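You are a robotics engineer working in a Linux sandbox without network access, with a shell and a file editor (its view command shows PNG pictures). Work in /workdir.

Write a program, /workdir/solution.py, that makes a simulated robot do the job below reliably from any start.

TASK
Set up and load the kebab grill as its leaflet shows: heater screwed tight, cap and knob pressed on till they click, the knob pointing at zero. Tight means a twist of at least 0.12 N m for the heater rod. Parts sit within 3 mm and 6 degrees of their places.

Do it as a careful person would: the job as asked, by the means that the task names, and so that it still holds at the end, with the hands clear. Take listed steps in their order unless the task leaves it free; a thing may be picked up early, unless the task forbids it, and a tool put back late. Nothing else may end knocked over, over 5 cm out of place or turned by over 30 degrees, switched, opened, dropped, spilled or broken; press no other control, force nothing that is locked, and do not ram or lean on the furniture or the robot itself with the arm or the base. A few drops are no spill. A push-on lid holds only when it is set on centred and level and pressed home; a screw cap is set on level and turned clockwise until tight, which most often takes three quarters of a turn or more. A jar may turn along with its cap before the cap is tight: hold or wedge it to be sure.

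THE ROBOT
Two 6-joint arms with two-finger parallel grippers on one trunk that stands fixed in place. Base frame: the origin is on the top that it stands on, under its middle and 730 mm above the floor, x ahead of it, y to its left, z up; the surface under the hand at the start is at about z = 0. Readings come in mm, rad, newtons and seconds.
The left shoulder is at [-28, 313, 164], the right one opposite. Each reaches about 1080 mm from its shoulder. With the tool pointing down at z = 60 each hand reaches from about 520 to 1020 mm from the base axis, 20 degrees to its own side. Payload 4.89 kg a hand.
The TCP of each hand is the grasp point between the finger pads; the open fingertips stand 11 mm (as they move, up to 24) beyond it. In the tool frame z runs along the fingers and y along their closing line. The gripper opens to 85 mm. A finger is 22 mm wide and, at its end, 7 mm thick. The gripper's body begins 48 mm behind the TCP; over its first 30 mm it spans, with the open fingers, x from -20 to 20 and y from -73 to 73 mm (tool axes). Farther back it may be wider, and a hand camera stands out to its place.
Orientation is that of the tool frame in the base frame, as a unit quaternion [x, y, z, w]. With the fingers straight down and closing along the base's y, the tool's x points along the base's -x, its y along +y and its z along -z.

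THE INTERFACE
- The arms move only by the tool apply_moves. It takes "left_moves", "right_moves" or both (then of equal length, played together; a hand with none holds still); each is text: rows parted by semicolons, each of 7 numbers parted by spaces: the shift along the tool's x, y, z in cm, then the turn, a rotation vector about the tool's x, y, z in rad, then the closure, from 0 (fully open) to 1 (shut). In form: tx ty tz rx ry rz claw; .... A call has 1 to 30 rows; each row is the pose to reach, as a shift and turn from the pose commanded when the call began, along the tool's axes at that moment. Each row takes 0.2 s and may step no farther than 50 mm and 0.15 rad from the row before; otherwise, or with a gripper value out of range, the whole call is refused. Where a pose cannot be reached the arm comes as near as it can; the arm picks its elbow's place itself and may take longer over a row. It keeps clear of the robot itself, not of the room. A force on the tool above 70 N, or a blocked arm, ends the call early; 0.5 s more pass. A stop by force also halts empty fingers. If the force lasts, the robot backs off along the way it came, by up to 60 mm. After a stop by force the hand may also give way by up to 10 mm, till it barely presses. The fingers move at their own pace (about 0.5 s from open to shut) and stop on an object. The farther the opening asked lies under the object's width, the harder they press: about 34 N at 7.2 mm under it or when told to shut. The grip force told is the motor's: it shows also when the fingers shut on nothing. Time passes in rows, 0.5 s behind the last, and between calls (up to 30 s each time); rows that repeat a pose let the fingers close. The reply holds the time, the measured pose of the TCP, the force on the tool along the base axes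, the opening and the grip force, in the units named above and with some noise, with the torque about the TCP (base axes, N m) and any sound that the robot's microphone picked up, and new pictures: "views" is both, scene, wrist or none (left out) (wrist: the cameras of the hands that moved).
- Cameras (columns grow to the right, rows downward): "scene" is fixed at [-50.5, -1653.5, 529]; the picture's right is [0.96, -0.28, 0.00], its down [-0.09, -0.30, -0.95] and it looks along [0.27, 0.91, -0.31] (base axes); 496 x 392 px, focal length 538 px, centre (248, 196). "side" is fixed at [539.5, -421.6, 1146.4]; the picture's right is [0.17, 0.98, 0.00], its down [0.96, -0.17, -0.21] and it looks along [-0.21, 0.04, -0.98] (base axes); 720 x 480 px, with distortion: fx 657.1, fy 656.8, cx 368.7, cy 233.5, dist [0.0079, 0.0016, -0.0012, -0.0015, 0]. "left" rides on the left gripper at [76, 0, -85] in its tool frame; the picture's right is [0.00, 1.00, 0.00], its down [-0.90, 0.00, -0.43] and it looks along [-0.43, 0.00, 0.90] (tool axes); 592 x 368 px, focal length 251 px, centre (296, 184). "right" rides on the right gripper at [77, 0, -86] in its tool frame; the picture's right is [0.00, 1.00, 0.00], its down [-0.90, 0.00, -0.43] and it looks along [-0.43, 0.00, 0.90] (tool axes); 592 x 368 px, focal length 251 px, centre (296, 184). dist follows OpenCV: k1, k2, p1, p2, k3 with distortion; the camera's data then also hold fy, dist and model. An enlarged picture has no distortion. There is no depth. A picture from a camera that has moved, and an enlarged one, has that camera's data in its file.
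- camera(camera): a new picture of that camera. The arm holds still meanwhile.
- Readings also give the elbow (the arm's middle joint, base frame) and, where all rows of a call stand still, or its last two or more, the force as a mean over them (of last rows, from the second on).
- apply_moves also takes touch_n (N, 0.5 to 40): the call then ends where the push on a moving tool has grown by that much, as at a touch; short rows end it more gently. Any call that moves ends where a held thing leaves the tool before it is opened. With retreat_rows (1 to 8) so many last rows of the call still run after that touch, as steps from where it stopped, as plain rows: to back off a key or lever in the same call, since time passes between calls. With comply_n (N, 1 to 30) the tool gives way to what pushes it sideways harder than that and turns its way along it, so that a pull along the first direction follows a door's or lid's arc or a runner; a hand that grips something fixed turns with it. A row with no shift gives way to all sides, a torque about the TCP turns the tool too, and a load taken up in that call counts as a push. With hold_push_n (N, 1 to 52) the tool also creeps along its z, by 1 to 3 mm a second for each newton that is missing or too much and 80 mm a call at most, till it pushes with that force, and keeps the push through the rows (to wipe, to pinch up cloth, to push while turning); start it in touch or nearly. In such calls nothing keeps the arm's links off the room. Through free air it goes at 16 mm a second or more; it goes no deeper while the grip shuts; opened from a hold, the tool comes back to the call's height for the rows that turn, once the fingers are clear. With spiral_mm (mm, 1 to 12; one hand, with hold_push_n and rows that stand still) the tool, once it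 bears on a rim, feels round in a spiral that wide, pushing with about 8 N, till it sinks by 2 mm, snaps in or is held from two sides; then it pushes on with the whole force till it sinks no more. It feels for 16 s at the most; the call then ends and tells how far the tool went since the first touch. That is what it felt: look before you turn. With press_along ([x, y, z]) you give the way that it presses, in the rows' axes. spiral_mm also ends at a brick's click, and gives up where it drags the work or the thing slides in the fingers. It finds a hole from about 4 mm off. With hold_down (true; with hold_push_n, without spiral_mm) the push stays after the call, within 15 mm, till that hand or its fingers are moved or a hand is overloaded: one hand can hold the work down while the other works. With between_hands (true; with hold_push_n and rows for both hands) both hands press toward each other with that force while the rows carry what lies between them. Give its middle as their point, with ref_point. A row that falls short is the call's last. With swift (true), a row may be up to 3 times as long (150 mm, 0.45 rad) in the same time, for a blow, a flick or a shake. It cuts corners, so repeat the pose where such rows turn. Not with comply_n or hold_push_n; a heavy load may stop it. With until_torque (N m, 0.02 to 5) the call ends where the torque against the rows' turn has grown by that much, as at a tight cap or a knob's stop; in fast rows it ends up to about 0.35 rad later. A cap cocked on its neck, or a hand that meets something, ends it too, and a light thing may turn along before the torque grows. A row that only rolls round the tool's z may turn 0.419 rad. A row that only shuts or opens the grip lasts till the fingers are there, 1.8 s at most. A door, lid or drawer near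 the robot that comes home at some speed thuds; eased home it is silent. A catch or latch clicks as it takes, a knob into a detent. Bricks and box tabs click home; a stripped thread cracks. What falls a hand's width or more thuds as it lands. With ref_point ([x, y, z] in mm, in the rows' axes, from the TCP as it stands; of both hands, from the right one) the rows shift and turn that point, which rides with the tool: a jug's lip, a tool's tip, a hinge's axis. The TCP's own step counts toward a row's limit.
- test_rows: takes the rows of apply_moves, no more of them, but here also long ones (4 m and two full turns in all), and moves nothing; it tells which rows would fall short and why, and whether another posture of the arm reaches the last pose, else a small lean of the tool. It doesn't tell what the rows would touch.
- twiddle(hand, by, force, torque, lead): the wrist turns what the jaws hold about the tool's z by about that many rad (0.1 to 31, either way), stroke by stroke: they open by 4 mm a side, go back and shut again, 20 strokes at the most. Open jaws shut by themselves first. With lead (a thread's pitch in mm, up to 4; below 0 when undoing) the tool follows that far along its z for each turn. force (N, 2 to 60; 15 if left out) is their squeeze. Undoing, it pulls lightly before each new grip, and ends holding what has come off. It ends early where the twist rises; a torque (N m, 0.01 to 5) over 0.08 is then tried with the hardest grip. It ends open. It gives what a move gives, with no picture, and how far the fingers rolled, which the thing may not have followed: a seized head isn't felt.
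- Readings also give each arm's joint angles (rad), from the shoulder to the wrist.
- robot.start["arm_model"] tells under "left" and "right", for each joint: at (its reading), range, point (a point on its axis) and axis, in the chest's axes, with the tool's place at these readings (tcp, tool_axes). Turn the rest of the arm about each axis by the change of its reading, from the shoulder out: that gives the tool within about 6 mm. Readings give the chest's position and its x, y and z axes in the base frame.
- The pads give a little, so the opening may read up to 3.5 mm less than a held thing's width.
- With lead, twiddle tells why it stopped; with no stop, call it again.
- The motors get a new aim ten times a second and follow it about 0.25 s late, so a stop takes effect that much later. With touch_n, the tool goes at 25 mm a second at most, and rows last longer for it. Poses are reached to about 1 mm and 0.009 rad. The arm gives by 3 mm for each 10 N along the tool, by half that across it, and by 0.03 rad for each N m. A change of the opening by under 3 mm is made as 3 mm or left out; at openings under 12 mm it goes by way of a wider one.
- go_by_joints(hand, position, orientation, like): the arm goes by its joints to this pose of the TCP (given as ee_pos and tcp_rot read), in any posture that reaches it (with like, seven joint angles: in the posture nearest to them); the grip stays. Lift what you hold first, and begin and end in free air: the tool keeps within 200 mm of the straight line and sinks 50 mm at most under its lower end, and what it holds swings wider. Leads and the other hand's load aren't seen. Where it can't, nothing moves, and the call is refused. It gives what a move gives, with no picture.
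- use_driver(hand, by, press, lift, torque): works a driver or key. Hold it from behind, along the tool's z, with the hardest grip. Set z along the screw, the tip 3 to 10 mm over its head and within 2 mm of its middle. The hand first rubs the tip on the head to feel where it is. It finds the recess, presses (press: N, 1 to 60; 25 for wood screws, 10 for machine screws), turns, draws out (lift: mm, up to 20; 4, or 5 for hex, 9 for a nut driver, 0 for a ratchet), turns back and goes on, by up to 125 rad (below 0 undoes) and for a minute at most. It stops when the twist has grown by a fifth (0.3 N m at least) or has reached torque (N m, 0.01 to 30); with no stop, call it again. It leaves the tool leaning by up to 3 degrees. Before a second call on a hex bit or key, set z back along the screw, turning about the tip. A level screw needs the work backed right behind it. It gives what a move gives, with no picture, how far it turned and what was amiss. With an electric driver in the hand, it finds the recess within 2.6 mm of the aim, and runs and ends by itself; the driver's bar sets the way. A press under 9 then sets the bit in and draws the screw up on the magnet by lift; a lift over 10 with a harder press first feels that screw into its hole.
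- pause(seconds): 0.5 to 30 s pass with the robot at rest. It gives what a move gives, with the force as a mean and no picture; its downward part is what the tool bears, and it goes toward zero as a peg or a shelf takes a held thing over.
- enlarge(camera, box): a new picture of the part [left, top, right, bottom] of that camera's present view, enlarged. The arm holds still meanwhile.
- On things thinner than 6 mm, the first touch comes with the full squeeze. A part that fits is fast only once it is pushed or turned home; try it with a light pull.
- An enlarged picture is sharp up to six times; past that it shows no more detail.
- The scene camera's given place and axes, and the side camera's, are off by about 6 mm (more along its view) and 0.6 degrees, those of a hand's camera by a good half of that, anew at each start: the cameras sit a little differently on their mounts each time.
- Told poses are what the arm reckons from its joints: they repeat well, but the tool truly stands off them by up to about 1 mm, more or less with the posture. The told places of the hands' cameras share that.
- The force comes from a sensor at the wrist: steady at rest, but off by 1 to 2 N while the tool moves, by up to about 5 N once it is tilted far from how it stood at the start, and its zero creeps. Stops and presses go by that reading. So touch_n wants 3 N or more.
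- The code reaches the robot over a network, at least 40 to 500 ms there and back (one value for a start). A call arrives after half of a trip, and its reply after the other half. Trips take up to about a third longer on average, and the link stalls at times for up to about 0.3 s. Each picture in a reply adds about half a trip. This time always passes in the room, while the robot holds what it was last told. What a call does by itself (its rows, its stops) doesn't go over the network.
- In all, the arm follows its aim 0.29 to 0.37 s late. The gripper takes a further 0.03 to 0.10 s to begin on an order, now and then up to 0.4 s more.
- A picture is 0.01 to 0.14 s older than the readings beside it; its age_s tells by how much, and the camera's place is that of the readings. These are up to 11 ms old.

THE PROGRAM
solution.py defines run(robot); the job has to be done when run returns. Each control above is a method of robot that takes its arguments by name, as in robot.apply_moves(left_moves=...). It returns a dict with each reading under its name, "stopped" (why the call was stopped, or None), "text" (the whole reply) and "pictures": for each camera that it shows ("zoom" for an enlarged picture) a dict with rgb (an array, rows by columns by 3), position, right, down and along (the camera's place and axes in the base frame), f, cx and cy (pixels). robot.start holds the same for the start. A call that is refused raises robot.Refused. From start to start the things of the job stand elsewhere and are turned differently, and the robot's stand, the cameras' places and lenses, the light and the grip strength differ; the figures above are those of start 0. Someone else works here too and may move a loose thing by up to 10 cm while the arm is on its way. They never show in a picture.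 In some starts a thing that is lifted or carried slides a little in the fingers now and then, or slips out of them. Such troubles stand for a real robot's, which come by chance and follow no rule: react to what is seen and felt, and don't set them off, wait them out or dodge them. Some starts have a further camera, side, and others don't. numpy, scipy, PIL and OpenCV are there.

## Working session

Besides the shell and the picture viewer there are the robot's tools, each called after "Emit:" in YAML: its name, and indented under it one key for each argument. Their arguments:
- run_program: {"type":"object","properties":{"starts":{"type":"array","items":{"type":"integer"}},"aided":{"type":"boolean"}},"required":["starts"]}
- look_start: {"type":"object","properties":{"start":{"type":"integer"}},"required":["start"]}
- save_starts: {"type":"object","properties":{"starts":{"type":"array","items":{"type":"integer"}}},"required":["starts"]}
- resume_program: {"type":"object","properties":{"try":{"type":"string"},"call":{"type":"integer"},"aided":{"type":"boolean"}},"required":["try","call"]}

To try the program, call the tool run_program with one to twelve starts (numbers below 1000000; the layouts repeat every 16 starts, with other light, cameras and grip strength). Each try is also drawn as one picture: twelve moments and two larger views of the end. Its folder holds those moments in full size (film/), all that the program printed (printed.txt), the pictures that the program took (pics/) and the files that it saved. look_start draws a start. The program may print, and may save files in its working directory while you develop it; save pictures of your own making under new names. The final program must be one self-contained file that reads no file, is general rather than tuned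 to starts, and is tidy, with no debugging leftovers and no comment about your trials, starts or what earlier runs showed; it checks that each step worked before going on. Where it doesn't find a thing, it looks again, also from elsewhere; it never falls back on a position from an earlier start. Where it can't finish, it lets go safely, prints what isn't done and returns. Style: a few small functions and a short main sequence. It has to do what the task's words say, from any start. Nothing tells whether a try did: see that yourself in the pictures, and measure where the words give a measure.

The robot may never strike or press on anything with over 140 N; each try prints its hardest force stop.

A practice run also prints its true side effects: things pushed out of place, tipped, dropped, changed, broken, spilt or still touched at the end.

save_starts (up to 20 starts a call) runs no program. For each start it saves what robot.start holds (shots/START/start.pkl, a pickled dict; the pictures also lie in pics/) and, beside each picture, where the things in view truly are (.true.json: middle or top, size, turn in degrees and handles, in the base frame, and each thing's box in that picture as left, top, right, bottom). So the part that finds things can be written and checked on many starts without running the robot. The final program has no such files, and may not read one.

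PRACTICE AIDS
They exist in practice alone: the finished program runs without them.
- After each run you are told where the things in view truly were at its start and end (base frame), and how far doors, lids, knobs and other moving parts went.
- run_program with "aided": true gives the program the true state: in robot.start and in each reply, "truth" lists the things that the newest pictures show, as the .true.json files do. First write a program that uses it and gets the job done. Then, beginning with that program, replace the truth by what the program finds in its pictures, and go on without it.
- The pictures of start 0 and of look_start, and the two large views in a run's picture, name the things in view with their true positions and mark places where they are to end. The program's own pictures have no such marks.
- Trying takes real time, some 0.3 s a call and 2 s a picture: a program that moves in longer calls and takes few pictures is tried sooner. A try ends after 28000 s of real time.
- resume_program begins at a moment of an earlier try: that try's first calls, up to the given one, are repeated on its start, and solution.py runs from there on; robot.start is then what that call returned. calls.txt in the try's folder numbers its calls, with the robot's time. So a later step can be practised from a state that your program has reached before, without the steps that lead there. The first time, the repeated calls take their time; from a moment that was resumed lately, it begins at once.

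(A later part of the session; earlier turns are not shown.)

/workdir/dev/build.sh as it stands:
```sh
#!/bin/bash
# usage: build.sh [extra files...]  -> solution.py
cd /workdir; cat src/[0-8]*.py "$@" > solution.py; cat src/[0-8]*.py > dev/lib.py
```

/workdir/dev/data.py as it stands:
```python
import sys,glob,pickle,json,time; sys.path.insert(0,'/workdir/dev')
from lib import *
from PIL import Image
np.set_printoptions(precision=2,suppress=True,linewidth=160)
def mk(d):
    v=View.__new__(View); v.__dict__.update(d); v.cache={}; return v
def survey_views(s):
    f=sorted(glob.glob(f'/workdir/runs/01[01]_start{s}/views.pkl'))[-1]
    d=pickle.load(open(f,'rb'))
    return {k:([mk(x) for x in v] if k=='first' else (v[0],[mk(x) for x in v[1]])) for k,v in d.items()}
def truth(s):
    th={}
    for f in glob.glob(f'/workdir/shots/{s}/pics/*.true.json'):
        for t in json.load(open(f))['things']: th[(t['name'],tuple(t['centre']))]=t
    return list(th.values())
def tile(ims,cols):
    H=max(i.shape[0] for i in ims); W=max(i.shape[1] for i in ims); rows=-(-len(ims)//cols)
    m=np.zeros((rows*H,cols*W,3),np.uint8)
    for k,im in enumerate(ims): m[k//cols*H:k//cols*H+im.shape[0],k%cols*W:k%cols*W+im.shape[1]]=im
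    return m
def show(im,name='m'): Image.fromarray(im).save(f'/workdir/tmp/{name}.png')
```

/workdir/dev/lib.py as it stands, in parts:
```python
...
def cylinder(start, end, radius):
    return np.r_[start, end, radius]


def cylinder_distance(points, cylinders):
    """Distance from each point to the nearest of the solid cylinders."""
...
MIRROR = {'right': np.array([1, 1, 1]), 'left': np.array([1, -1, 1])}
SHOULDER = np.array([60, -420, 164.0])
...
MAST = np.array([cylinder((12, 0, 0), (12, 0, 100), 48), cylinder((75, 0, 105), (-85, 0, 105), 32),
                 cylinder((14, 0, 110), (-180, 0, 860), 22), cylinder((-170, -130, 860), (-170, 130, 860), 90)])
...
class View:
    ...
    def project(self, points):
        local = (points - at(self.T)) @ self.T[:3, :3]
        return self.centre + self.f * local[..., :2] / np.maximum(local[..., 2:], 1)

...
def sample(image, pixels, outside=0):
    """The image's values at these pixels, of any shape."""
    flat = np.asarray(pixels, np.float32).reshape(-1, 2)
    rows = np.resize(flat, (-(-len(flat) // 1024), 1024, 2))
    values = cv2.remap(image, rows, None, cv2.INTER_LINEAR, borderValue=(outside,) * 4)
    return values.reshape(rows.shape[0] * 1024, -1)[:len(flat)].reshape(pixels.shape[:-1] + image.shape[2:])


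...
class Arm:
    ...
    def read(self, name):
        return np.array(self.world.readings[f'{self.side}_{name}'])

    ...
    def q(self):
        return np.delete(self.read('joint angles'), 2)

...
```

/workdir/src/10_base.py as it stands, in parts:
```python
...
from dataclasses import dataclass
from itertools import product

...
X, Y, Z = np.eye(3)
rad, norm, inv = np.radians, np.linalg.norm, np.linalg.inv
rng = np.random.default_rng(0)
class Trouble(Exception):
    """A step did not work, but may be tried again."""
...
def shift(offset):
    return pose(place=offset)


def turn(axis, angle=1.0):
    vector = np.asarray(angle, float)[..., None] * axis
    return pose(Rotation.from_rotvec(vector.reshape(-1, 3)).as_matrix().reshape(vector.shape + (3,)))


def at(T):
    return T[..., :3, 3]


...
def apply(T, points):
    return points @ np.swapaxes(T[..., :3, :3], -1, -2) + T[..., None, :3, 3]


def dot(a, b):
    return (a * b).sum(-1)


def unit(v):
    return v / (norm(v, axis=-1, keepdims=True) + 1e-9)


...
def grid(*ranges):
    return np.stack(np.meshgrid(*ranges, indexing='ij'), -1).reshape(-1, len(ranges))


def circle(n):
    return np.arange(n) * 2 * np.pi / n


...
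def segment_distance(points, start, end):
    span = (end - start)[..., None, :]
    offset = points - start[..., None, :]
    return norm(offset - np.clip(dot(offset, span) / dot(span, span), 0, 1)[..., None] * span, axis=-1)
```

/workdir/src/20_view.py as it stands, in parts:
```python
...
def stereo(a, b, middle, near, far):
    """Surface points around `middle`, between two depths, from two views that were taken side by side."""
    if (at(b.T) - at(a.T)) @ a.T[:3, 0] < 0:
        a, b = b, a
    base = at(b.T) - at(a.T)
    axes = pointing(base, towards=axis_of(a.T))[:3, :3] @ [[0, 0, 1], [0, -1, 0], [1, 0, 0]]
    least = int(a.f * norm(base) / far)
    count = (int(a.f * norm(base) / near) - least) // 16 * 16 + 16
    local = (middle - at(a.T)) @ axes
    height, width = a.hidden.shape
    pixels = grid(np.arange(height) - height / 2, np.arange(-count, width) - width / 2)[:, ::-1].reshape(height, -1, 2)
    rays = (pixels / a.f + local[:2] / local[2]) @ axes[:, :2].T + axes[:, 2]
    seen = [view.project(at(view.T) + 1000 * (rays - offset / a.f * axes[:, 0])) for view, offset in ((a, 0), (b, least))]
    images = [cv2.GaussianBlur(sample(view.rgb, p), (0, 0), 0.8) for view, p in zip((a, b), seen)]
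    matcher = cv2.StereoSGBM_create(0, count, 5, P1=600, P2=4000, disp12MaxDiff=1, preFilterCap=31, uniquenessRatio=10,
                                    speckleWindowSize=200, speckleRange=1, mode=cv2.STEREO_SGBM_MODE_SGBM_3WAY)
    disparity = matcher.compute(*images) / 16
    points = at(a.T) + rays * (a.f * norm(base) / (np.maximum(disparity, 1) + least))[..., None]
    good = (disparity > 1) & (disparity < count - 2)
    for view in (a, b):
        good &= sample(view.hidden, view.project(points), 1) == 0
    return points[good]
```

```bash
cd /workdir && cat > src/30_see.py <<'EOF'


# ---------------------------------------------------------------- the parts, and how they look

# Middle and spread of log(red / green), log(blue / green) and log(brightest channel).
COLOURS = {'green': ((-0.6, -0.65, 4.6), (0.35, 0.35, 1.0)), 'purple': ((0.4, 0.35, 4.9), (0.25, 0.22, 1.0)),
           'red': ((0.85, 0.0, 4.8), (0.4, 0.25, 1.0)), 'tan': ((0.22, -0.3, 5.1), (0.15, 0.2, 0.6)),
           'brown': ((0.42, -0.22, 4.6), (0.18, 0.16, 0.5)), 'dark': ((0.0, 0.05, 3.6), (0.2, 0.25, 0.7)),
           'white': ((0.02, -0.03, 5.45), (0.12, 0.18, 0.45)), 'grey': ((-0.02, 0.06, 5.0), (0.14, 0.18, 1.0))}


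@dataclass
class Piece:
    """A hollow cylinder along a part's z; `edges` weighs its outline."""
    low: float
    high: float
    outer: float
    inner: float = 0
    colour: str = None
    edges: float = 1
    x: float = 0
    y: float = 0


class Kind:
    """A sort of part."""

    def __init__(self, name, pieces, clear=False):
        self.name, self.pieces, self.clear = name, pieces, clear
        self.table = np.array([(p.x, p.y, p.low, p.high, p.outer, p.inner) for p in pieces])
        self.length, self.radius = self.table[:, 3].max(), self.table[:, 4].max()
        self.middle = shift(self.length / 2 * Z)

    def hides(self, points, eye):
        """Which points lie behind this part as seen from the eye, all in the part's frame."""
        low, high, outer, inner = self.table[:, 2:].T + np.array([[0.3], [-0.3], [-0.3], [0.3]])
        way = (eye - points)[:, None] + 1e-6
        start = points[:, None, :2] - self.table[:, :2]
        ends = np.clip(np.sort([(z - points[:, 2:]) / way[..., 2] for z in (low, high)], 0), 0, 1)
        nearest = np.clip(-dot(start, way[..., :2]) / dot(way[..., :2], way[..., :2]), *ends)
        radii = [norm(start + t[..., None] * way[..., :2], axis=-1) for t in (nearest, *ends)]
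        return ((ends[1] > ends[0]) & (radii[0] < outer) & (np.maximum(*radii[1:]) > inner)).any(1) & (not self.clear)

    def marks(self, eye, density):
        """What the eye should see, as rows of a point, an edge's direction there, a weight and a colour's number."""
        rows = []

        def add(piece, radius, angle, z, along, weight, colour=-1):
            radius, angle, z = (a.ravel() for a in np.broadcast_arrays(radius, angle, z))
            c, s, one = np.cos(angle), np.sin(angle), np.ones(len(z))
            way = (0 * one, 0 * one, one) if along else (-s, c, 0 * one)
            rows.append(np.stack([piece.x + radius * c, piece.y + radius * s, z, *way, weight * one, colour * one], 1))

        for p in self.pieces:
            facing = np.arctan2(eye[1] - p.y, eye[0] - p.x)
            grazing = np.arccos(min(1, p.outer / (np.hypot(eye[0] - p.x, eye[1] - p.y) + 1e-6)))
            count = int((p.high - p.low) * density / 3) + 1
            heights = (p.low + (p.high - p.low) * (np.arange(count) + 0.5) / count)[:, None]
            for radius in (p.outer, p.inner) if p.edges else ():
                if radius:
                    n = int(7 * density * np.sqrt(radius))
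                    add(p, radius, circle(n) + facing, np.array([[p.low], [p.high]]), False, p.edges)
            if p.edges and grazing > 0.5:
                add(p, p.outer, facing + np.array([-grazing, grazing]), heights, True, p.edges * min(1, grazing))
            if p.colour:
                number = list(COLOURS).index(p.colour)
                add(p, p.inner + (p.outer - p.inner) * 0.6, circle(8), np.array([[p.low], [p.high]]), False, 1, number)
                if grazing > 0.7 and abs(unit(eye - p.high * Z)[2]) < 0.85:
                    add(p, p.outer, facing + np.array([-0.5, 0, 0.5]), heights, False, 1, number)
        rows = np.vstack(rows)
        return rows[~self.hides(rows[:, :3], eye)]


PLATE, PEG_TOP, SHAFT_OUT = 50, 76, 141.5
PEGS = 74 * apply(turn(Z, circle(8) + np.pi / 8), X[None])[:, 0]
GRILL = Kind('grill', [Piece(0, 48, 108, colour='red'), Piece(48, PLATE, 105.5, colour='grey'),
                       Piece(PLATE, 61.5, 19.5, 9.6), Piece(0, 32, 37, colour='dark', edges=0, x=-SHAFT_OUT),
                       Piece(32, 42.5, 3, x=-SHAFT_OUT)]
             + [Piece(PLATE, PEG_TOP, 7.5, 5, x=x, y=y) for x, y, _ in PEGS])
RACK = Kind('rack', [Piece(10, 30, 9, 3, 'tan', x=x, y=y) for x in (-33, 33) for y in (-90, -30, 30, 90)])
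HEATER = Kind('heater', [Piece(0, 14, 9, edges=0), Piece(14, 26.5, 13.2, colour='white'), Piece(26.5, 107.4, 10),
                         Piece(107.4, 133.2, 12.5, colour='white'), Piece(133.2, 143, 3.8)])
TUBE = Kind('tube', [Piece(0, 131, 22.9, 20.5)], clear=True)
CAP = Kind('cap', [Piece(0, 5, 24.9, 11, 'grey'), Piece(5, 23.5, 11, colour='dark')])
CUP = Kind('cup', [Piece(0, 1.2, 24.3, 9.4, 'grey', edges=0.4), Piece(0, 17, 25.5, 24.3), Piece(0, 10, 9.4, 8.2)])
KNOB = Kind('knob', [Piece(0, 20, 13.2, colour='white')])
SKEWER = Kind('skewer', [Piece(0, 32, 2), Piece(32, 57, 13, colour='red', edges=0), Piece(57, 63, 14, colour='purple'),
                         Piece(63, 83, 12, colour='tan', edges=0), Piece(83, 108, 13, colour='red', edges=0),
                         Piece(108, 114, 14, colour='green'), Piece(114, 134, 12, colour='tan', edges=0),
                         Piece(134, 143, 2), Piece(143, 179, 7.5, colour='brown')])


@dataclass(eq=False)
class Part:
    """A thing on the table or in a hand; `score` tells how well the pictures bore its pose out."""
    kind: Kind
    T: np.ndarray
    score: float = 0
    placed: bool = False

    @property
    def middle(self):
        return at(self.T @ self.kind.middle)

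    def solids(self):
        t = self.kind.table
        return np.c_[apply(self.T, t[:, :3]), apply(self.T, t[:, [0, 1, 3]]), t[:, 4]]


def layer(view, number, blur):
    """A view's likeness to a colour, or for number -1 its edges as vectors of twice their angle; last, where it is valid."""
    if (number, blur) not in view.cache:
        if blur:
            image = cv2.GaussianBlur(layer(view, number, 0), (0, 0), blur)
        else:
            logs = np.log(cv2.GaussianBlur(view.rgb.astype(np.float32), (0, 0), 0.8) + 8)
            if number < 0:
                gx, gy = (cv2.Scharr(logs, -1, *order) / 32 for order in ((1, 0), (0, 1)))
                doubled = np.stack([dot(gx, gx) - dot(gy, gy), 2 * dot(gx, gy)], -1) / 3
                size = norm(doubled, axis=-1, keepdims=True) ** 0.5 + 1e-6
                image = doubled / (size * (size + 0.04))
            else:
                middle, spread = list(COLOURS.values())[number]
                shade = np.dstack([logs[..., ::2] - logs[..., 1:2], logs.max(-1)])
                image = np.exp(-(((shade - middle) / spread) ** 2).sum(-1, keepdims=True) / 2)
            image = (np.dstack([image, np.ones_like(view.hidden)]) * (1 - view.hidden[..., None])).astype(np.float32)
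        view.cache[number, blur] = image
    return view.cache[number, blur]


def scorer(kind, T, views, blur, others=(), density=1.0):
    """A function that tells how well the views bear out poses near T; `blur` is its tolerance in mm."""
    terms = []
    for view in views:
        depth = view.depth(at(T @ kind.middle))
        if depth < 20:
            continue
        marks = kind.marks(apply(inv(T), at(view.T)[None])[0], density)
        for other in others:
            if segment_distance(other.middle[None], at(T @ kind.middle), at(view.T))[0] < 130:
                local = apply(inv(other.T), np.vstack([apply(T, marks[:, :3]), at(view.T)]))
                marks = marks[~other.kind.hides(local[:-1], local[-1])]
        sigma = round(1.5 ** round(np.log(max(blur * view.f / depth, 0.6)) / np.log(1.5)), 2)
        way = unit(view.project(apply(T, marks[:, :3] + marks[:, 3:6])) - view.project(apply(T, marks[:, :3])))
        doubled = np.c_[way[:, 1] ** 2 - way[:, 0] ** 2, -2 * way[:, 0] * way[:, 1]]
        for number in np.unique(marks[:, 7]).astype(int):
            k = marks[:, 7] == number
            gains = doubled[k] * np.sqrt(1 + sigma ** 2 / 4) if number < 0 else np.ones((k.sum(), 1))
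            terms.append((view, layer(view, number, sigma), number, marks[k, :3], marks[k, 6], gains))

    def score(poses):
        sums = {}
        for view, image, number, points, weights, gains in terms:
            values = sample(image, view.project(apply(poses, points)))
            sums[number] = sums.get(number, 0) + np.stack([dot(values[..., :-1], gains), values[..., -1]]) @ weights
        means = {number: s[0] / (s[1] + (20 if number < 0 else 2) * density) for number, s in sums.items()}
        edges = means.pop(-1, np.zeros(len(poses)))
        return edges * (0.3 + np.mean(list(means.values()), 0)) if means else edges
    return score


def refine(part, views, reach, swing, others=(), free=(1, 1, 1, 1, 1, 0), frame=None, rounds=4):
    """Fits a part to the views, from up to `reach` mm and `swing` rad off, along the free axes of a frame."""
    kind, T = part.kind, part.T
    frame = T @ kind.middle if frame is None else frame
    scale = np.multiply(free, [reach] * 3 + [swing] * 3)
    mean, spread = np.zeros(6), np.eye(6) * 0.6

    def poses(steps):
        return frame @ shift(steps[..., :3] * scale[:3]) @ turn(steps[..., 3:] * scale[3:]) @ inv(frame) @ T

    for blur in np.geomspace(max(reach / 3, 0.6), 0.35, rounds):
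        score = scorer(kind, poses(mean), views, blur, others)
        for _ in range(4):
            steps = np.vstack([mean, mean + rng.normal(size=(120, 6)) @ spread.T])
            best = steps[np.argsort(0.004 * dot(steps, steps) - score(poses(steps)))[:14]]
            spread = np.linalg.cholesky(0.6 * (best - mean).T @ (best - mean) / len(best) + 0.3 * spread @ spread.T)
            mean = best.mean(0)
        spread *= 1.3
    return Part(kind, poses(mean), scorer(kind, poses(mean), views, 0.35, others)(poses(mean)[None])[0], part.placed)


def views_of(point, views, most=4):
    """The views that show a point most nearly head on."""
    shown = [v for v in views if v.depth(point) > 0 and sample(v.hidden, v.project(point[None]), 1)[0] == 0]
    return sorted(shown, key=lambda v: norm(point - at(v.T)) / np.sqrt(v.f))[:most]


def search(kind, attitudes, spots, views, count, step=3.0):
    """The most likely poses of a kind, among these attitudes at the table's spots."""
    found = []
    tiles = np.floor(spots[:, :2] / 90)
    for tile in np.unique(tiles, axis=0):
        places = spots[(tiles == tile).all(1)]
        near = views_of(places.mean(0), views, 3)
        for attitude in attitudes if near else ():
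            poses = shift(places) @ attitude
            scores = scorer(kind, shift(places.mean(0)) @ attitude, near, step * 0.55, density=0.5)(poses)
            found += [Part(kind, poses[k], scores[k]) for k in np.argsort(-scores)[:12]]
    return distinct(found, max(kind.radius, 15))[:count]


def distinct(parts, gap):
    """The best of each group of parts that lie within a gap of each other."""
    kept, middles = [], np.zeros((0, 3))
    for part in sorted(parts, key=lambda p: -p.score):
        if (norm(middles - part.middle, axis=1) > gap).all():
            kept, middles = kept + [part], np.vstack([middles, part.middle])
    return kept


def mount_error(views):
    """How a hand's camera sits on its mount, from the features that its views share."""
    sift, rays = cv2.SIFT_create(1500, contrastThreshold=0.01), []
    found = [sift.detectAndCompute(cv2.cvtColor(v.rgb, cv2.COLOR_RGB2GRAY), 1 - v.hidden) for v in views]
    for i, j in combinations(range(len(views)), 2):
        for best, second in cv2.BFMatcher().knnMatch(found[i][1], found[j][1], 2):
            if best.distance < 0.75 * second.distance:
                rays.append([(k, *(np.array(found[k][0][n].pt) - 0.25 - views[k].centre) / views[k].f, 1)
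                             for k, n in ((i, best.queryIdx), (j, best.trainIdx))])
    rays = np.array(rays)
    told = np.array([v.told for v in views])[rays[..., 0].astype(int)]

    def misses(p):
        cameras = told @ shift(p[:3]) @ turn(p[3:] / 600)
        ways = (cameras[..., :3, :3] @ rays[..., 1:, None])[..., 0]
        return np.r_[dot(at(cameras[:, 1]) - at(cameras[:, 0]), unit(np.cross(ways[:, 0], ways[:, 1]))), p / 12]

    p = np.zeros(6)
    for tolerance in (4, 1.5, 0.5):
        p = least_squares(misses, p, loss='cauchy', f_scale=tolerance).x
    if (np.abs(misses(p)) < 0.7).sum() < 80:
        raise Trouble('too few features to calibrate the camera on')
    return shift(p[:3]) @ turn(p[3:] / 600)
EOF
sed -i 's/^from itertools import product/from itertools import combinations, product/' src/10_base.py
dev/build.sh; cat > tmp/t.py <<'EOF'
import sys; sys.path.insert(0,'/workdir/dev')
from data import *
for s in (0,4,10,12):
    d=survey_views(s); tr=truth(s); g=[t for t in tr if t['name']=='grill base'][0]; gy=g['centre'][1]
    views=[v for k in range(4) for v in d[k][1][1::2]]
    t=time.time()
    spots=np.c_[grid(np.arange(-20,660,3.),gy+np.arange(20,560,3.))]; spots=np.c_[spots,np.full(len(spots),5.)]
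    c=search(CUP,[np.eye(4)],spots,views,14)
    t1=time.time()
    cups=np.array([t['centre'] for t in tr if t['name']=='drip cup'])
    for p in c:
        r=refine(p,views_of(p.middle,views,2),6,0.15)
        e=cups-r.middle; e=e[np.argmin(norm(e,axis=1))]
        print(s,p.middle.round(),round(p.score,2),round(r.score,2),e.round(1),np.degrees(np.arccos(r.T[2,2])).round())
    print(t1-t,time.time()-t1)
EOF
python3 tmp/t.py
```

```text
0 [223. -17.  14.] 0.79 0.76 [-3.4 -6.9  9.2] 4.0
0 [244. -95.  14.] 0.76 0.73 [-3.3 -3.2  9.6] 5.0
0 [481.  52.  14.] 0.76 0.75 [-1.1 -5.7 -3.6] 14.0
0 [319. -95.  14.] 0.72 0.68 [-3.2 -3.6  4.8] 6.0
0 [ 322. -182.   14.] 0.72 0.7 [-3.  -4.1  7.8] 4.0
0 [ 244. -239.   14.] 0.71 0.71 [-3.6 -4.4  2.4] 12.0
0 [ 163. -200.   14.] 0.65 0.7 [-5.5 -5.4  1.7] 5.0
0 [ 412. -170.   14.] 0.56 0.56 [-89.9 -17.5   3.4] 10.0
0 [  52. -200.   14.] 0.52 0.6 [-8.  -4.6  0. ] 4.0
0 [418. -29.  14.] 0.22 0.22 [64.6 75.1 -5.4] 12.0
0 [ 526. -236.   14.] 0.17 0.17 [-209.9   49.1    5.7] 13.0
0 [ 472. -212.   14.] 0.15 0.14 [-151.5   24.5    8.7] 7.0
0 [ 571. -296.   14.] 0.15 0.14 [-251.9  107.9    3.7] 4.0
0 [ 634. -302.   14.] 0.14 0.19 [-313.1  118.7    1.2] 14.0
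1.2785313129425049 1.073714017868042
4 [163.  30.  14.] 0.8 0.75 [-1.1  1.  -4.5] 5.0
4 [322. 153.  14.] 0.77 0.66 [ 1.4 -0.4  7.1] 10.0
4 [517. 237.  14.] 0.73 0.7 [ 2.1 -1.3 -6.5] 19.0
4 [235. 291.  14.] 0.71 0.67 [ 2.  -1.   4.2] 4.0
4 [88. 90. 14.] 0.68 0.72 [-1.1  0.9 -3.1] 6.0
4 [415. 129.  14.] 0.64 0.59 [-88.7  23.7  -0.5] 10.0
4 [193. 210.  14.] 0.45 0.44 [ 6.3 -2.   3.8] 6.0
4 [331. 333.  14.] 0.38 0.45 [ 1.9 -3.1  3.1] 16.0
4 [ 37. 267.  14.] 0.29 0.3 [ 0.9  0.4 -1.6] 12.0
4 [658.  75.  14.] 0.19 0.18 [-143.6  161.2   -7.8] 3.0
4 [421. 273.  14.] 0.18 0.21 [-86.3  54.7   1.4] 15.0
4 [547.  66.  14.] 0.18 0.16 [-30.3 170.1  -3.4] 8.0
4 [478.  54.  14.] 0.14 0.14 [-155.4   97.7    7.5] 4.0
4 [298. -63.  14.] 0.14 0.15 [-137.6   94.7  -11.7] 3.0
1.189333200454712 0.9996259212493896
10 [418.  -8.  14.] 0.82 0.77 [  1.5   4.9 -12.3] 7.0
10 [ 280. -296.   14.] 0.8 0.72 [1.6 3.7 7.2] 7.0
10 [268. -35.  14.] 0.77 0.69 [1.2 1.7 3.4] 4.0
10 [ 202. -281.   14.] 0.73 0.71 [2.1 3.1 4. ] 6.0
10 [169. -11.  14.] 0.72 0.67 [2.7 0.1 0.3] 9.0
10 [ 277. -167.   14.] 0.71 0.72 [1.5 3.2 1.6] 5.0
10 [  19. -284.   14.] 0.65 0.65 [ 0.4  0.8 -6.4] 13.0
10 [  82. -101.   14.] 0.64 0.7 [ 0.2  0.4 -8.3] 6.0
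10 [ 358. -176.   14.] 0.63 0.65 [-81.2  11.8  -3.1] 11.0
10 [ 241. -425.   14.] 0.17 0.18 [ 38.3 129.1   8.9] 10.0
10 [ 604. -356.   14.] 0.16 0.17 [-320.4   62.2    6. ] 3.0
10 [205.  52.  14.] 0.16 0.15 [-32.3 -63.5   3.1] 1.0
10 [ 595. -278.   14.] 0.15 0.17 [-313.2  -14.6    6.5] 10.0
10 [ 496. -239.   14.] 0.15 0.16 [-215.9  -54.5    6.9] 9.0
1.339803695678711 1.1336452960968018
12 [307. 175.  14.] 0.77 0.62 [ 5.2 -0.   0.9] 8.0
12 [151. 280.  14.] 0.74 0.74 [ 5.   1.1 -6.6] 18.0
12 [229. 247.  14.] 0.73 0.69 [ 5.8 -0.1  3. ] 4.0
12 [463. 472.  14.] 0.69 0.68 [ 6.3 -2.1 -3.7] 21.0
12 [262. 373.  14.] 0.67 0.71 [ 6.5 -1.2  0.3] 15.0
12 [ 70. 103.  14.] 0.64 0.65 [ 4.2  1.6 -5.1] 6.0
12 [613. 310.  14.] 0.43 0.47 [ 3.4 -2.9 -2.8] 25.0
12 [589. 229.  14.] 0.4 0.58 [34.2 79.  -1.5] 22.0
12 [ 40. 256.  14.] 0.37 0.0 [ 7.   1.  -4.5] 0.0
12 [-20. 262.  14.] 0.21 0.0 [67.  -5.  -4.5] 0.0
12 [625. 151.  14.] 0.17 0.17 [ -7.9 155.6  -2.8] 4.0
12 [520. 139.  14.] 0.16 0.15 [ 99.1 168.1  -3.4] 12.0
12 [ 94. 376.  14.] 0.16 0.16 [ 62.8 -95.8  -4.2] 11.0
12 [625.  94.  14.] 0.14 0.16 [ -4.2 214.2  -4.7] 12.0
1.3089792728424072 0.9804348945617676
```

```bash
cd /workdir && cat > tmp/t.py <<'EOF'
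import sys; sys.path.insert(0,'/workdir/dev')
from data import *
for s in range(16):
    d=survey_views(s); tr=truth(s); g=[t for t in tr if t['name']=='grill base'][0]; gy=g['centre'][1]
    t=time.time()
    c=search(GRILL,[np.eye(4)],grid(np.arange(200,560,8.),np.arange(-800,400,8.),[0]),d['first'],3,8)
    r=[refine(p,d['first'],10,0.15,free=(1,1,0,0,0,1)) for p in c]
    print(s,np.array(g['centre'])+32.5*X,[(at(p.T)[:2].round().tolist(),round(q.score,2),round(p.score,2)) for q,p in zip(c,r)],round(time.time()-t,1))
EOF
python3 tmp/t.py | sed 's/np.float64//g'
```

```text
0 [ 365.5 -430.    38. ] [([368.0, -431.0], (0.3), (0.4)), ([326.0, 238.0], (0.09), (0.07)), ([249.0, -89.0], (0.06), (0.05))] 1.8
1 [388.5   7.   38. ] [([388.0, -0.0], (0.26), (0.29)), ([237.0, -597.0], (0.11), (0.08)), ([449.0, -577.0], (0.08), (0.05))] 1.8
2 [ 375.5 -395.    38. ] [([371.0, -404.0], (0.26), (0.35)), ([324.0, 243.0], (0.08), (0.06)), ([556.0, -505.0], (0.04), (0.05))] 1.8
3 [ 374.5 -495.    38. ] [([382.0, -497.0], (0.27), (0.3)), ([313.0, 164.0], (0.07), (0.07)), ([261.0, -282.0], (0.05), (0.05))] 1.8
4 [375.5 -95.   38. ] [([374.0, -96.0], (0.33), (0.39)), ([241.0, -632.0], (0.08), (0.05)), ([270.0, -770.0], (0.06), (0.06))] 1.8
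5 [ 368.5 -399.    38. ] [([370.0, -391.0], (0.3), (0.37)), ([329.0, 245.0], (0.07), (0.06)), ([237.0, -199.0], (0.04), (0.04))] 1.7
6 [ 375.5 -145.    38. ] [([367.0, -139.0], (0.25), (0.26)), ([419.0, -800.0], (0.06), (0.06)), ([278.0, -730.0], (0.06), (0.06))] 1.9
7 [ 381.5 -499.    38. ] [([378.0, -497.0], (0.31), (0.35)), ([311.0, 171.0], (0.06), (0.06)), ([195.0, -365.0], (0.05), (0.04))] 1.8
8 [ 324.5 -445.    38. ] [([327.0, -448.0], (0.32), (0.34)), ([277.0, 193.0], (0.08), (0.06)), ([508.0, -566.0], (0.05), (0.05))] 1.8
9 [ 374.5 -495.    38. ] [([381.0, -494.0], (0.28), (0.39)), ([334.0, 152.0], (0.07), (0.06)), ([246.0, -739.0], (0.06), (0.06))] 2.0
10 [ 325.5 -445.    38. ] [([318.0, -446.0], (0.32), (0.33)), ([257.0, 213.0], (0.06), (0.07)), ([553.0, -545.0], (0.06), (0.05))] 1.6
11 [341.5 -85.   38. ] [([337.0, -82.0], (0.26), (0.33)), ([220.0, -702.0], (0.1), (0.09)), ([449.0, -756.0], (0.07), (0.06))] 1.6
12 [374.5   5.   38. ] [([375.0, 4.0], (0.21), (0.24)), ([216.0, -605.0], (0.1), (0.09)), ([215.0, -754.0], (0.09), (0.08))] 1.7
13 [ 389.5 -391.    38. ] [([391.0, -381.0], (0.2), (0.21)), ([326.0, 252.0], (0.08), (0.06)), ([283.0, -118.0], (0.05), (0.05))] 1.7
14 [387.5 -16.   38. ] [([389.0, -16.0], (0.19), (0.25)), ([271.0, -610.0], (0.11), (0.08)), ([366.0, -709.0], (0.07), (0.07))] 1.9
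15 [ 335.5 -296.    38. ] [([333.0, -302.0], (0.26), (0.33)), ([356.0, 348.0], (0.07), (0.07)), ([292.0, 21.0], (0.04), (0.04))] 1.8
```

```bash
cd /workdir && cat >> dev/data.py <<'EOF'
def overlay(view,parts,scale=1,color=(0,255,255),paints=False,dens=2):
    im=cv2.resize(view.rgb,None,fx=scale,fy=scale,interpolation=cv2.INTER_CUBIC)
    for p in parts:
        m=p.kind.marks(apply(inv(p.T),at(view.T)[None])[0],dens)
        uv=((view.project(apply(p.T,m[:,:3]))+0.5)*scale).astype(int)
        for (u,v),c in zip(uv,m[:,7]):
            if 0<=u<im.shape[1] and 0<=v<im.shape[0] and (c<0 or paints): im[v,u]=color if c<0 else (255,255,0)
    return im
def tiltof(T): return round(float(np.degrees(np.arccos(np.clip(T[2,2],-1,1)))))
def f(x,n=0): return np.round(x,n).astype(int if n==0 else float).tolist()
EOF
cat > tmp/t.py <<'EOF'
import sys; sys.path.insert(0,'/workdir/dev')
from data import *
def lying(kind,n): return shift(kind.radius*Z)@turn(Z,circle(n))@turn(Y,np.pi/2)@inv(kind.middle)
for s in map(int,sys.argv[1:]):
    d=survey_views(s); tr=truth(s); g=[t for t in tr if t['name']=='grill base'][0]; gy=g['centre'][1]
    views=[v for k in range(4) for v in d[k][1][1::2]]
    spots=grid(np.arange(-20,660,3.),gy+np.arange(20,600,3.),[5])
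    for kind,att in ((HEATER,[shift(7*Z)]),(CAP,[np.eye(4)]),(KNOB,[np.eye(4)]),(TUBE,[np.eye(4)]),(TUBE,lying(TUBE,32)[:16]),(KNOB,lying(KNOB,16)[:8])):
        t=time.time()
        c=search(kind,att,spots if len(att)==1 else grid(np.arange(-20,660,5.),gy+np.arange(20,600,5.),[5]),views,4,3 if len(att)==1 else 5)
        r=[refine(p,views_of(p.middle,views,2),8,0.15) for p in c]
        print(s,kind.name,len(att),[(f(p.middle-gy*Y),tiltof(p.T),f(q.score,2),f(p.score,2)) for q,p in zip(c,r)],round(time.time()-t,1))
EOF
python3 tmp/t.py 0 5 7 12
```

```text
0 heater 1 [([406, 396, 81], 0, 0.4, 0.42), ([551, 110, 79], 8, 0.15, 0.14), ([471, 223, 79], 5, 0.15, 0.2), ([384, 234, 79], 3, 0.15, 0.17)] 1.4
0 cap 1 [([411, 259, 17], 6, 0.49, 0.53), ([482, 482, 10], 16, 0.46, 0.47), ([322, 247, 15], 6, 0.44, 0.43), ([222, 413, 8], 9, 0.43, 0.43)] 1.2
0 knob 1 [([476, 220, 5], 17, 0.46, 0.61), ([225, 418, 28], 5, 0.29, 0.23), ([410, 397, 17], 8, 0.26, 0.25), ([243, 327, 20], 6, 0.23, 0.23)] 0.5
0 tube 1 [([317, 331, 80], 3, 0.39, 0.41), ([324, 252, 60], 6, 0.38, 0.46), ([232, 409, 73], 8, 0.36, 0.42), ([543, 287, 65], 1, 0.34, 0.37)] 1.0
0 tube 16 [([-32, 342, 35], 96, 0.39, 0.4), ([276, 336, 22], 90, 0.33, 0.29), ([281, 251, 30], 95, 0.33, 0.3), ([288, 193, 29], 92, 0.33, 0.36)] 5.0
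0 knob 8 [([231, 428, 12], 88, 0.27, 0.22), ([474, 222, 11], 101, 0.21, 0.21), ([314, 353, 12], 92, 0.19, 0.16), ([222, 395, 8], 90, 0.18, 0.17)] 1.5
5 heater 1 [([416, 366, 79], 1, 0.58, 0.68), ([409, 89, 76], 2, 0.23, 0.25), ([307, 378, 83], 4, 0.22, 0.12), ([392, 96, 77], 9, 0.21, 0.15)] 1.4
5 cap 1 [([341, 295, 16], 5, 0.64, 0.67), ([419, 475, 12], 10, 0.44, 0.45), ([307, 380, 22], 1, 0.43, 0.38), ([238, 177, 17], 8, 0.42, 0.41)] 1.2
5 knob 1 [([399, 158, 13], 9, 0.67, 0.76), ([408, 90, 12], 5, 0.31, 0.21), ([116, 52, 14], 7, 0.28, 0.2), ([416, 478, 14], 6, 0.28, 0.25)] 0.5
5 tube 1 [([305, 380, 71], 2, 0.49, 0.4), ([118, 44, 71], 0, 0.39, 0.0), ([250, 174, 66], 12, 0.34, 0.39), ([262, 501, 63], 12, 0.33, 0.55)] 1.1
5 tube 16 [([207, 65, 33], 76, 0.41, 0.46), ([190, 505, 22], 81, 0.36, 0.38), ([241, 19, 35], 87, 0.35, 0.27), ([207, 57, 40], 79, 0.35, 0.37)] 5.3
5 knob 8 [([409, 90, 20], 91, 0.24, 0.28), ([398, 157, 19], 83, 0.23, 0.2), ([295, 390, 11], 90, 0.23, 0.21), ([297, 63, 28], 89, 0.22, 0.27)] 1.7
7 heater 1 [([417, 351, 84], 0, 0.68, 0.67), ([330, 397, 79], 5, 0.24, 0.15), ([0, 458, 75], 17, 0.19, 0.14), ([255, 589, 85], 13, 0.18, 0.15)] 1.4
7 cap 1 [([418, 217, 24], 10, 0.5, 0.58), ([457, 453, 15], 13, 0.45, 0.42), ([330, 474, 18], 10, 0.44, 0.43), ([331, 396, 17], 6, 0.42, 0.34)] 1.2
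7 knob 1 [([449, 146, 20], 19, 0.55, 0.72), ([421, 351, 17], 13, 0.29, 0.27), ([421, 350, 14], 3, 0.28, 0.27), ([206, 363, 17], 6, 0.27, 0.23)] 0.6
7 tube 1 [([327, 396, 75], 4, 0.45, 0.4), ([317, 299, 61], 6, 0.4, 0.4), ([181, 116, 71], 0, 0.34, 0.0), ([259, 494, 64], 13, 0.32, 0.55)] 1.1
7 tube 16 [([180, 140, 28], 90, 0.36, 0.0), ([253, 32, 36], 80, 0.34, 0.47), ([-23, 405, 21], 85, 0.34, 0.35), ([405, 313, 20], 96, 0.34, 0.32)] 5.1
7 knob 8 [([448, 147, 22], 106, 0.27, 0.3), ([199, 374, 13], 87, 0.21, 0.19), ([328, 315, 15], 89, 0.19, 0.19), ([322, 162, 25], 86, 0.19, 0.24)] 1.5
12 heater 1 [([409, 358, 83], 0, 0.51, 0.56), ([235, 599, 84], 0, 0.27, 0.0), ([439, 599, 83], 0, 0.24, 0.0), ([373, 584, 83], 0, 0.22, 0.0)] 1.1
12 cap 1 [([587, 224, 16], 2, 0.7, 0.71), ([232, 242, 16], 9, 0.41, 0.36), ([308, 167, 11], 2, 0.41, 0.37), ([152, 277, 21], 13, 0.38, 0.37)] 1.0
12 knob 1 [([356, 226, 19], 1, 0.61, 0.53), ([235, 246, 31], 5, 0.25, 0.22), ([408, 86, 16], 5, 0.25, 0.25), ([232, 612, 23], 12, 0.25, 0.33)] 0.5
12 tube 1 [([37, 248, 70], 0, 0.48, 0.0), ([305, 166, 69], 4, 0.4, 0.37), ([46, 467, 71], 0, 0.34, 0.0), ([383, 307, 78], 1, 0.34, 0.42)] 0.9
12 tube 16 [([5, 445, 28], 90, 0.34, 0.0), ([-5, 260, 28], 90, 0.32, 0.0), ([277, 242, 32], 93, 0.32, 0.34), ([15, 490, 28], 90, 0.31, 0.0)] 4.6
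12 knob 8 [([357, 227, 11], 90, 0.43, 0.53), ([245, 592, 22], 87, 0.29, 0.25), ([255, 581, 23], 88, 0.26, 0.24), ([291, 178, 17], 93, 0.22, 0.24)] 1.5
```

```bash
cd /workdir && python3 - <<'EOF'
import re
s=open('src/20_view.py').read()
s=s.replace('''    return points[good]
''','''    return points[good]


def levelled(points):
    """Surface points, raised or lowered so that the table's top among them lies at zero."""
    plan = np.c_[points[:, :2] - points[:, :2].mean(0), np.ones(len(points))]
    low = np.abs(points[:, 2]) < 25
    plane = np.r_[0, 0, np.percentile(points[low, 2], 35)]
    for tolerance in (8, 5, 3, 2, 2):
        near = np.abs(points[:, 2] - plan @ plane) < tolerance
        plane = np.linalg.lstsq(plan[near], points[near, 2], rcond=None)[0]
    return points - np.outer(plan @ plane, Z)


def agreement(points, view, surface):
    """For each point: 1 if the surface seen from a view passes through it, -1 if it lies beyond it, else 0."""
    depths = np.full(np.add(view.hidden.shape, 4) // 2, np.nan)
    rows, columns = depths.shape

    def cells(p):
        return tuple(np.clip(view.project(p) / 2 + 1, 0, (columns - 1, rows - 1)).astype(int).T[::-1])

    np.fmin.at(depths, cells(surface), view.depth(surface))
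    depths[[0, -1]] = depths[:, [0, -1]] = np.nan
    gap = depths[cells(points)] - view.depth(points)
    return (np.abs(gap) < 14).astype(int) - (gap > 22)


def height_map(points, corner, shape, cell, share, least):
    """The height under which a share of each cell's points lie; NaN for cells with too few."""
    cells = np.round((points[:, :2] - corner) / cell).astype(int)
    inside = ((cells >= 0) & (cells < shape)).all(1)
    numbers, z = np.ravel_multi_index(cells[inside].T, shape), points[inside, 2]
    order = np.lexsort((z, numbers))
    numbers, first, count = np.unique(numbers[order], return_index=True, return_counts=True)
    heights = np.full(shape, np.nan)
    heights.flat[numbers[count >= least]] = z[order][first + (share * (count - 1)).astype(int)][count >= least]
    return heights
''')
open('src/20_view.py','w').write(s)
EOF
dev/build.sh; cat > tmp/t.py <<'EOF'
import sys; sys.path.insert(0,'/workdir/dev')
from data import *
ims=[]
FIXED=np.vstack([MAST]+[cylinder(SHOULDER*m*(1,1,0),SHOULDER*m+70*Z,76) for m in MIRROR.values()])
for s in map(int,sys.argv[1:]):
    d=survey_views(s); gy=[t for t in truth(s) if t['name']=='grill base'][0]['centre'][1]
    scans=[]
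    t=time.time()
    for k in range(4):
        v=d[k][1]; m=np.array([320,gy+(390,130,-130,-390)[k],0])
        for a,b in ((v[1],v[3]),(v[0],v[2])):
            scans.append((a,levelled(stereo(a,b,m,220,640))))
    P=np.vstack([p[::3] for _,p in scans])
    votes=sum(agreement(P,*sc) for sc in scans)
    P=P[(votes>=2)&(P[:,2]>-15)]
    P=P[cylinder_distance(P,FIXED)>20]
    h=height_map(P,np.array([-150,gy-850]),(90,170),10,0.75,3)
    print(time.time()-t,len(P))
    c=cv2.applyColorMap(np.uint8(np.clip(np.sqrt(np.clip(np.nan_to_num(h)+5,0,300)/300)*255,0,255)),cv2.COLORMAP_TURBO)[...,::-1].copy(); c[np.isnan(h)]=255
    ims.append(cv2.resize(c[::-1,::-1],None,fx=3.4,fy=3.4,interpolation=cv2.INTER_NEAREST))
show(tile(ims,3))
EOF
python3 tmp/t.py 0 1 4 6 8 10 11 12 15 2>&1 | grep -v Warn
```

```text
1.4198482036590576 339827
1.2272021770477295 307634
1.3022871017456055 317989
1.2853364944458008 317869
1.2122852802276611 328254
1.16164231300354 298972
1.2420899868011475 307291
1.1591002941131592 296816
1.2163810729980469 328066
```

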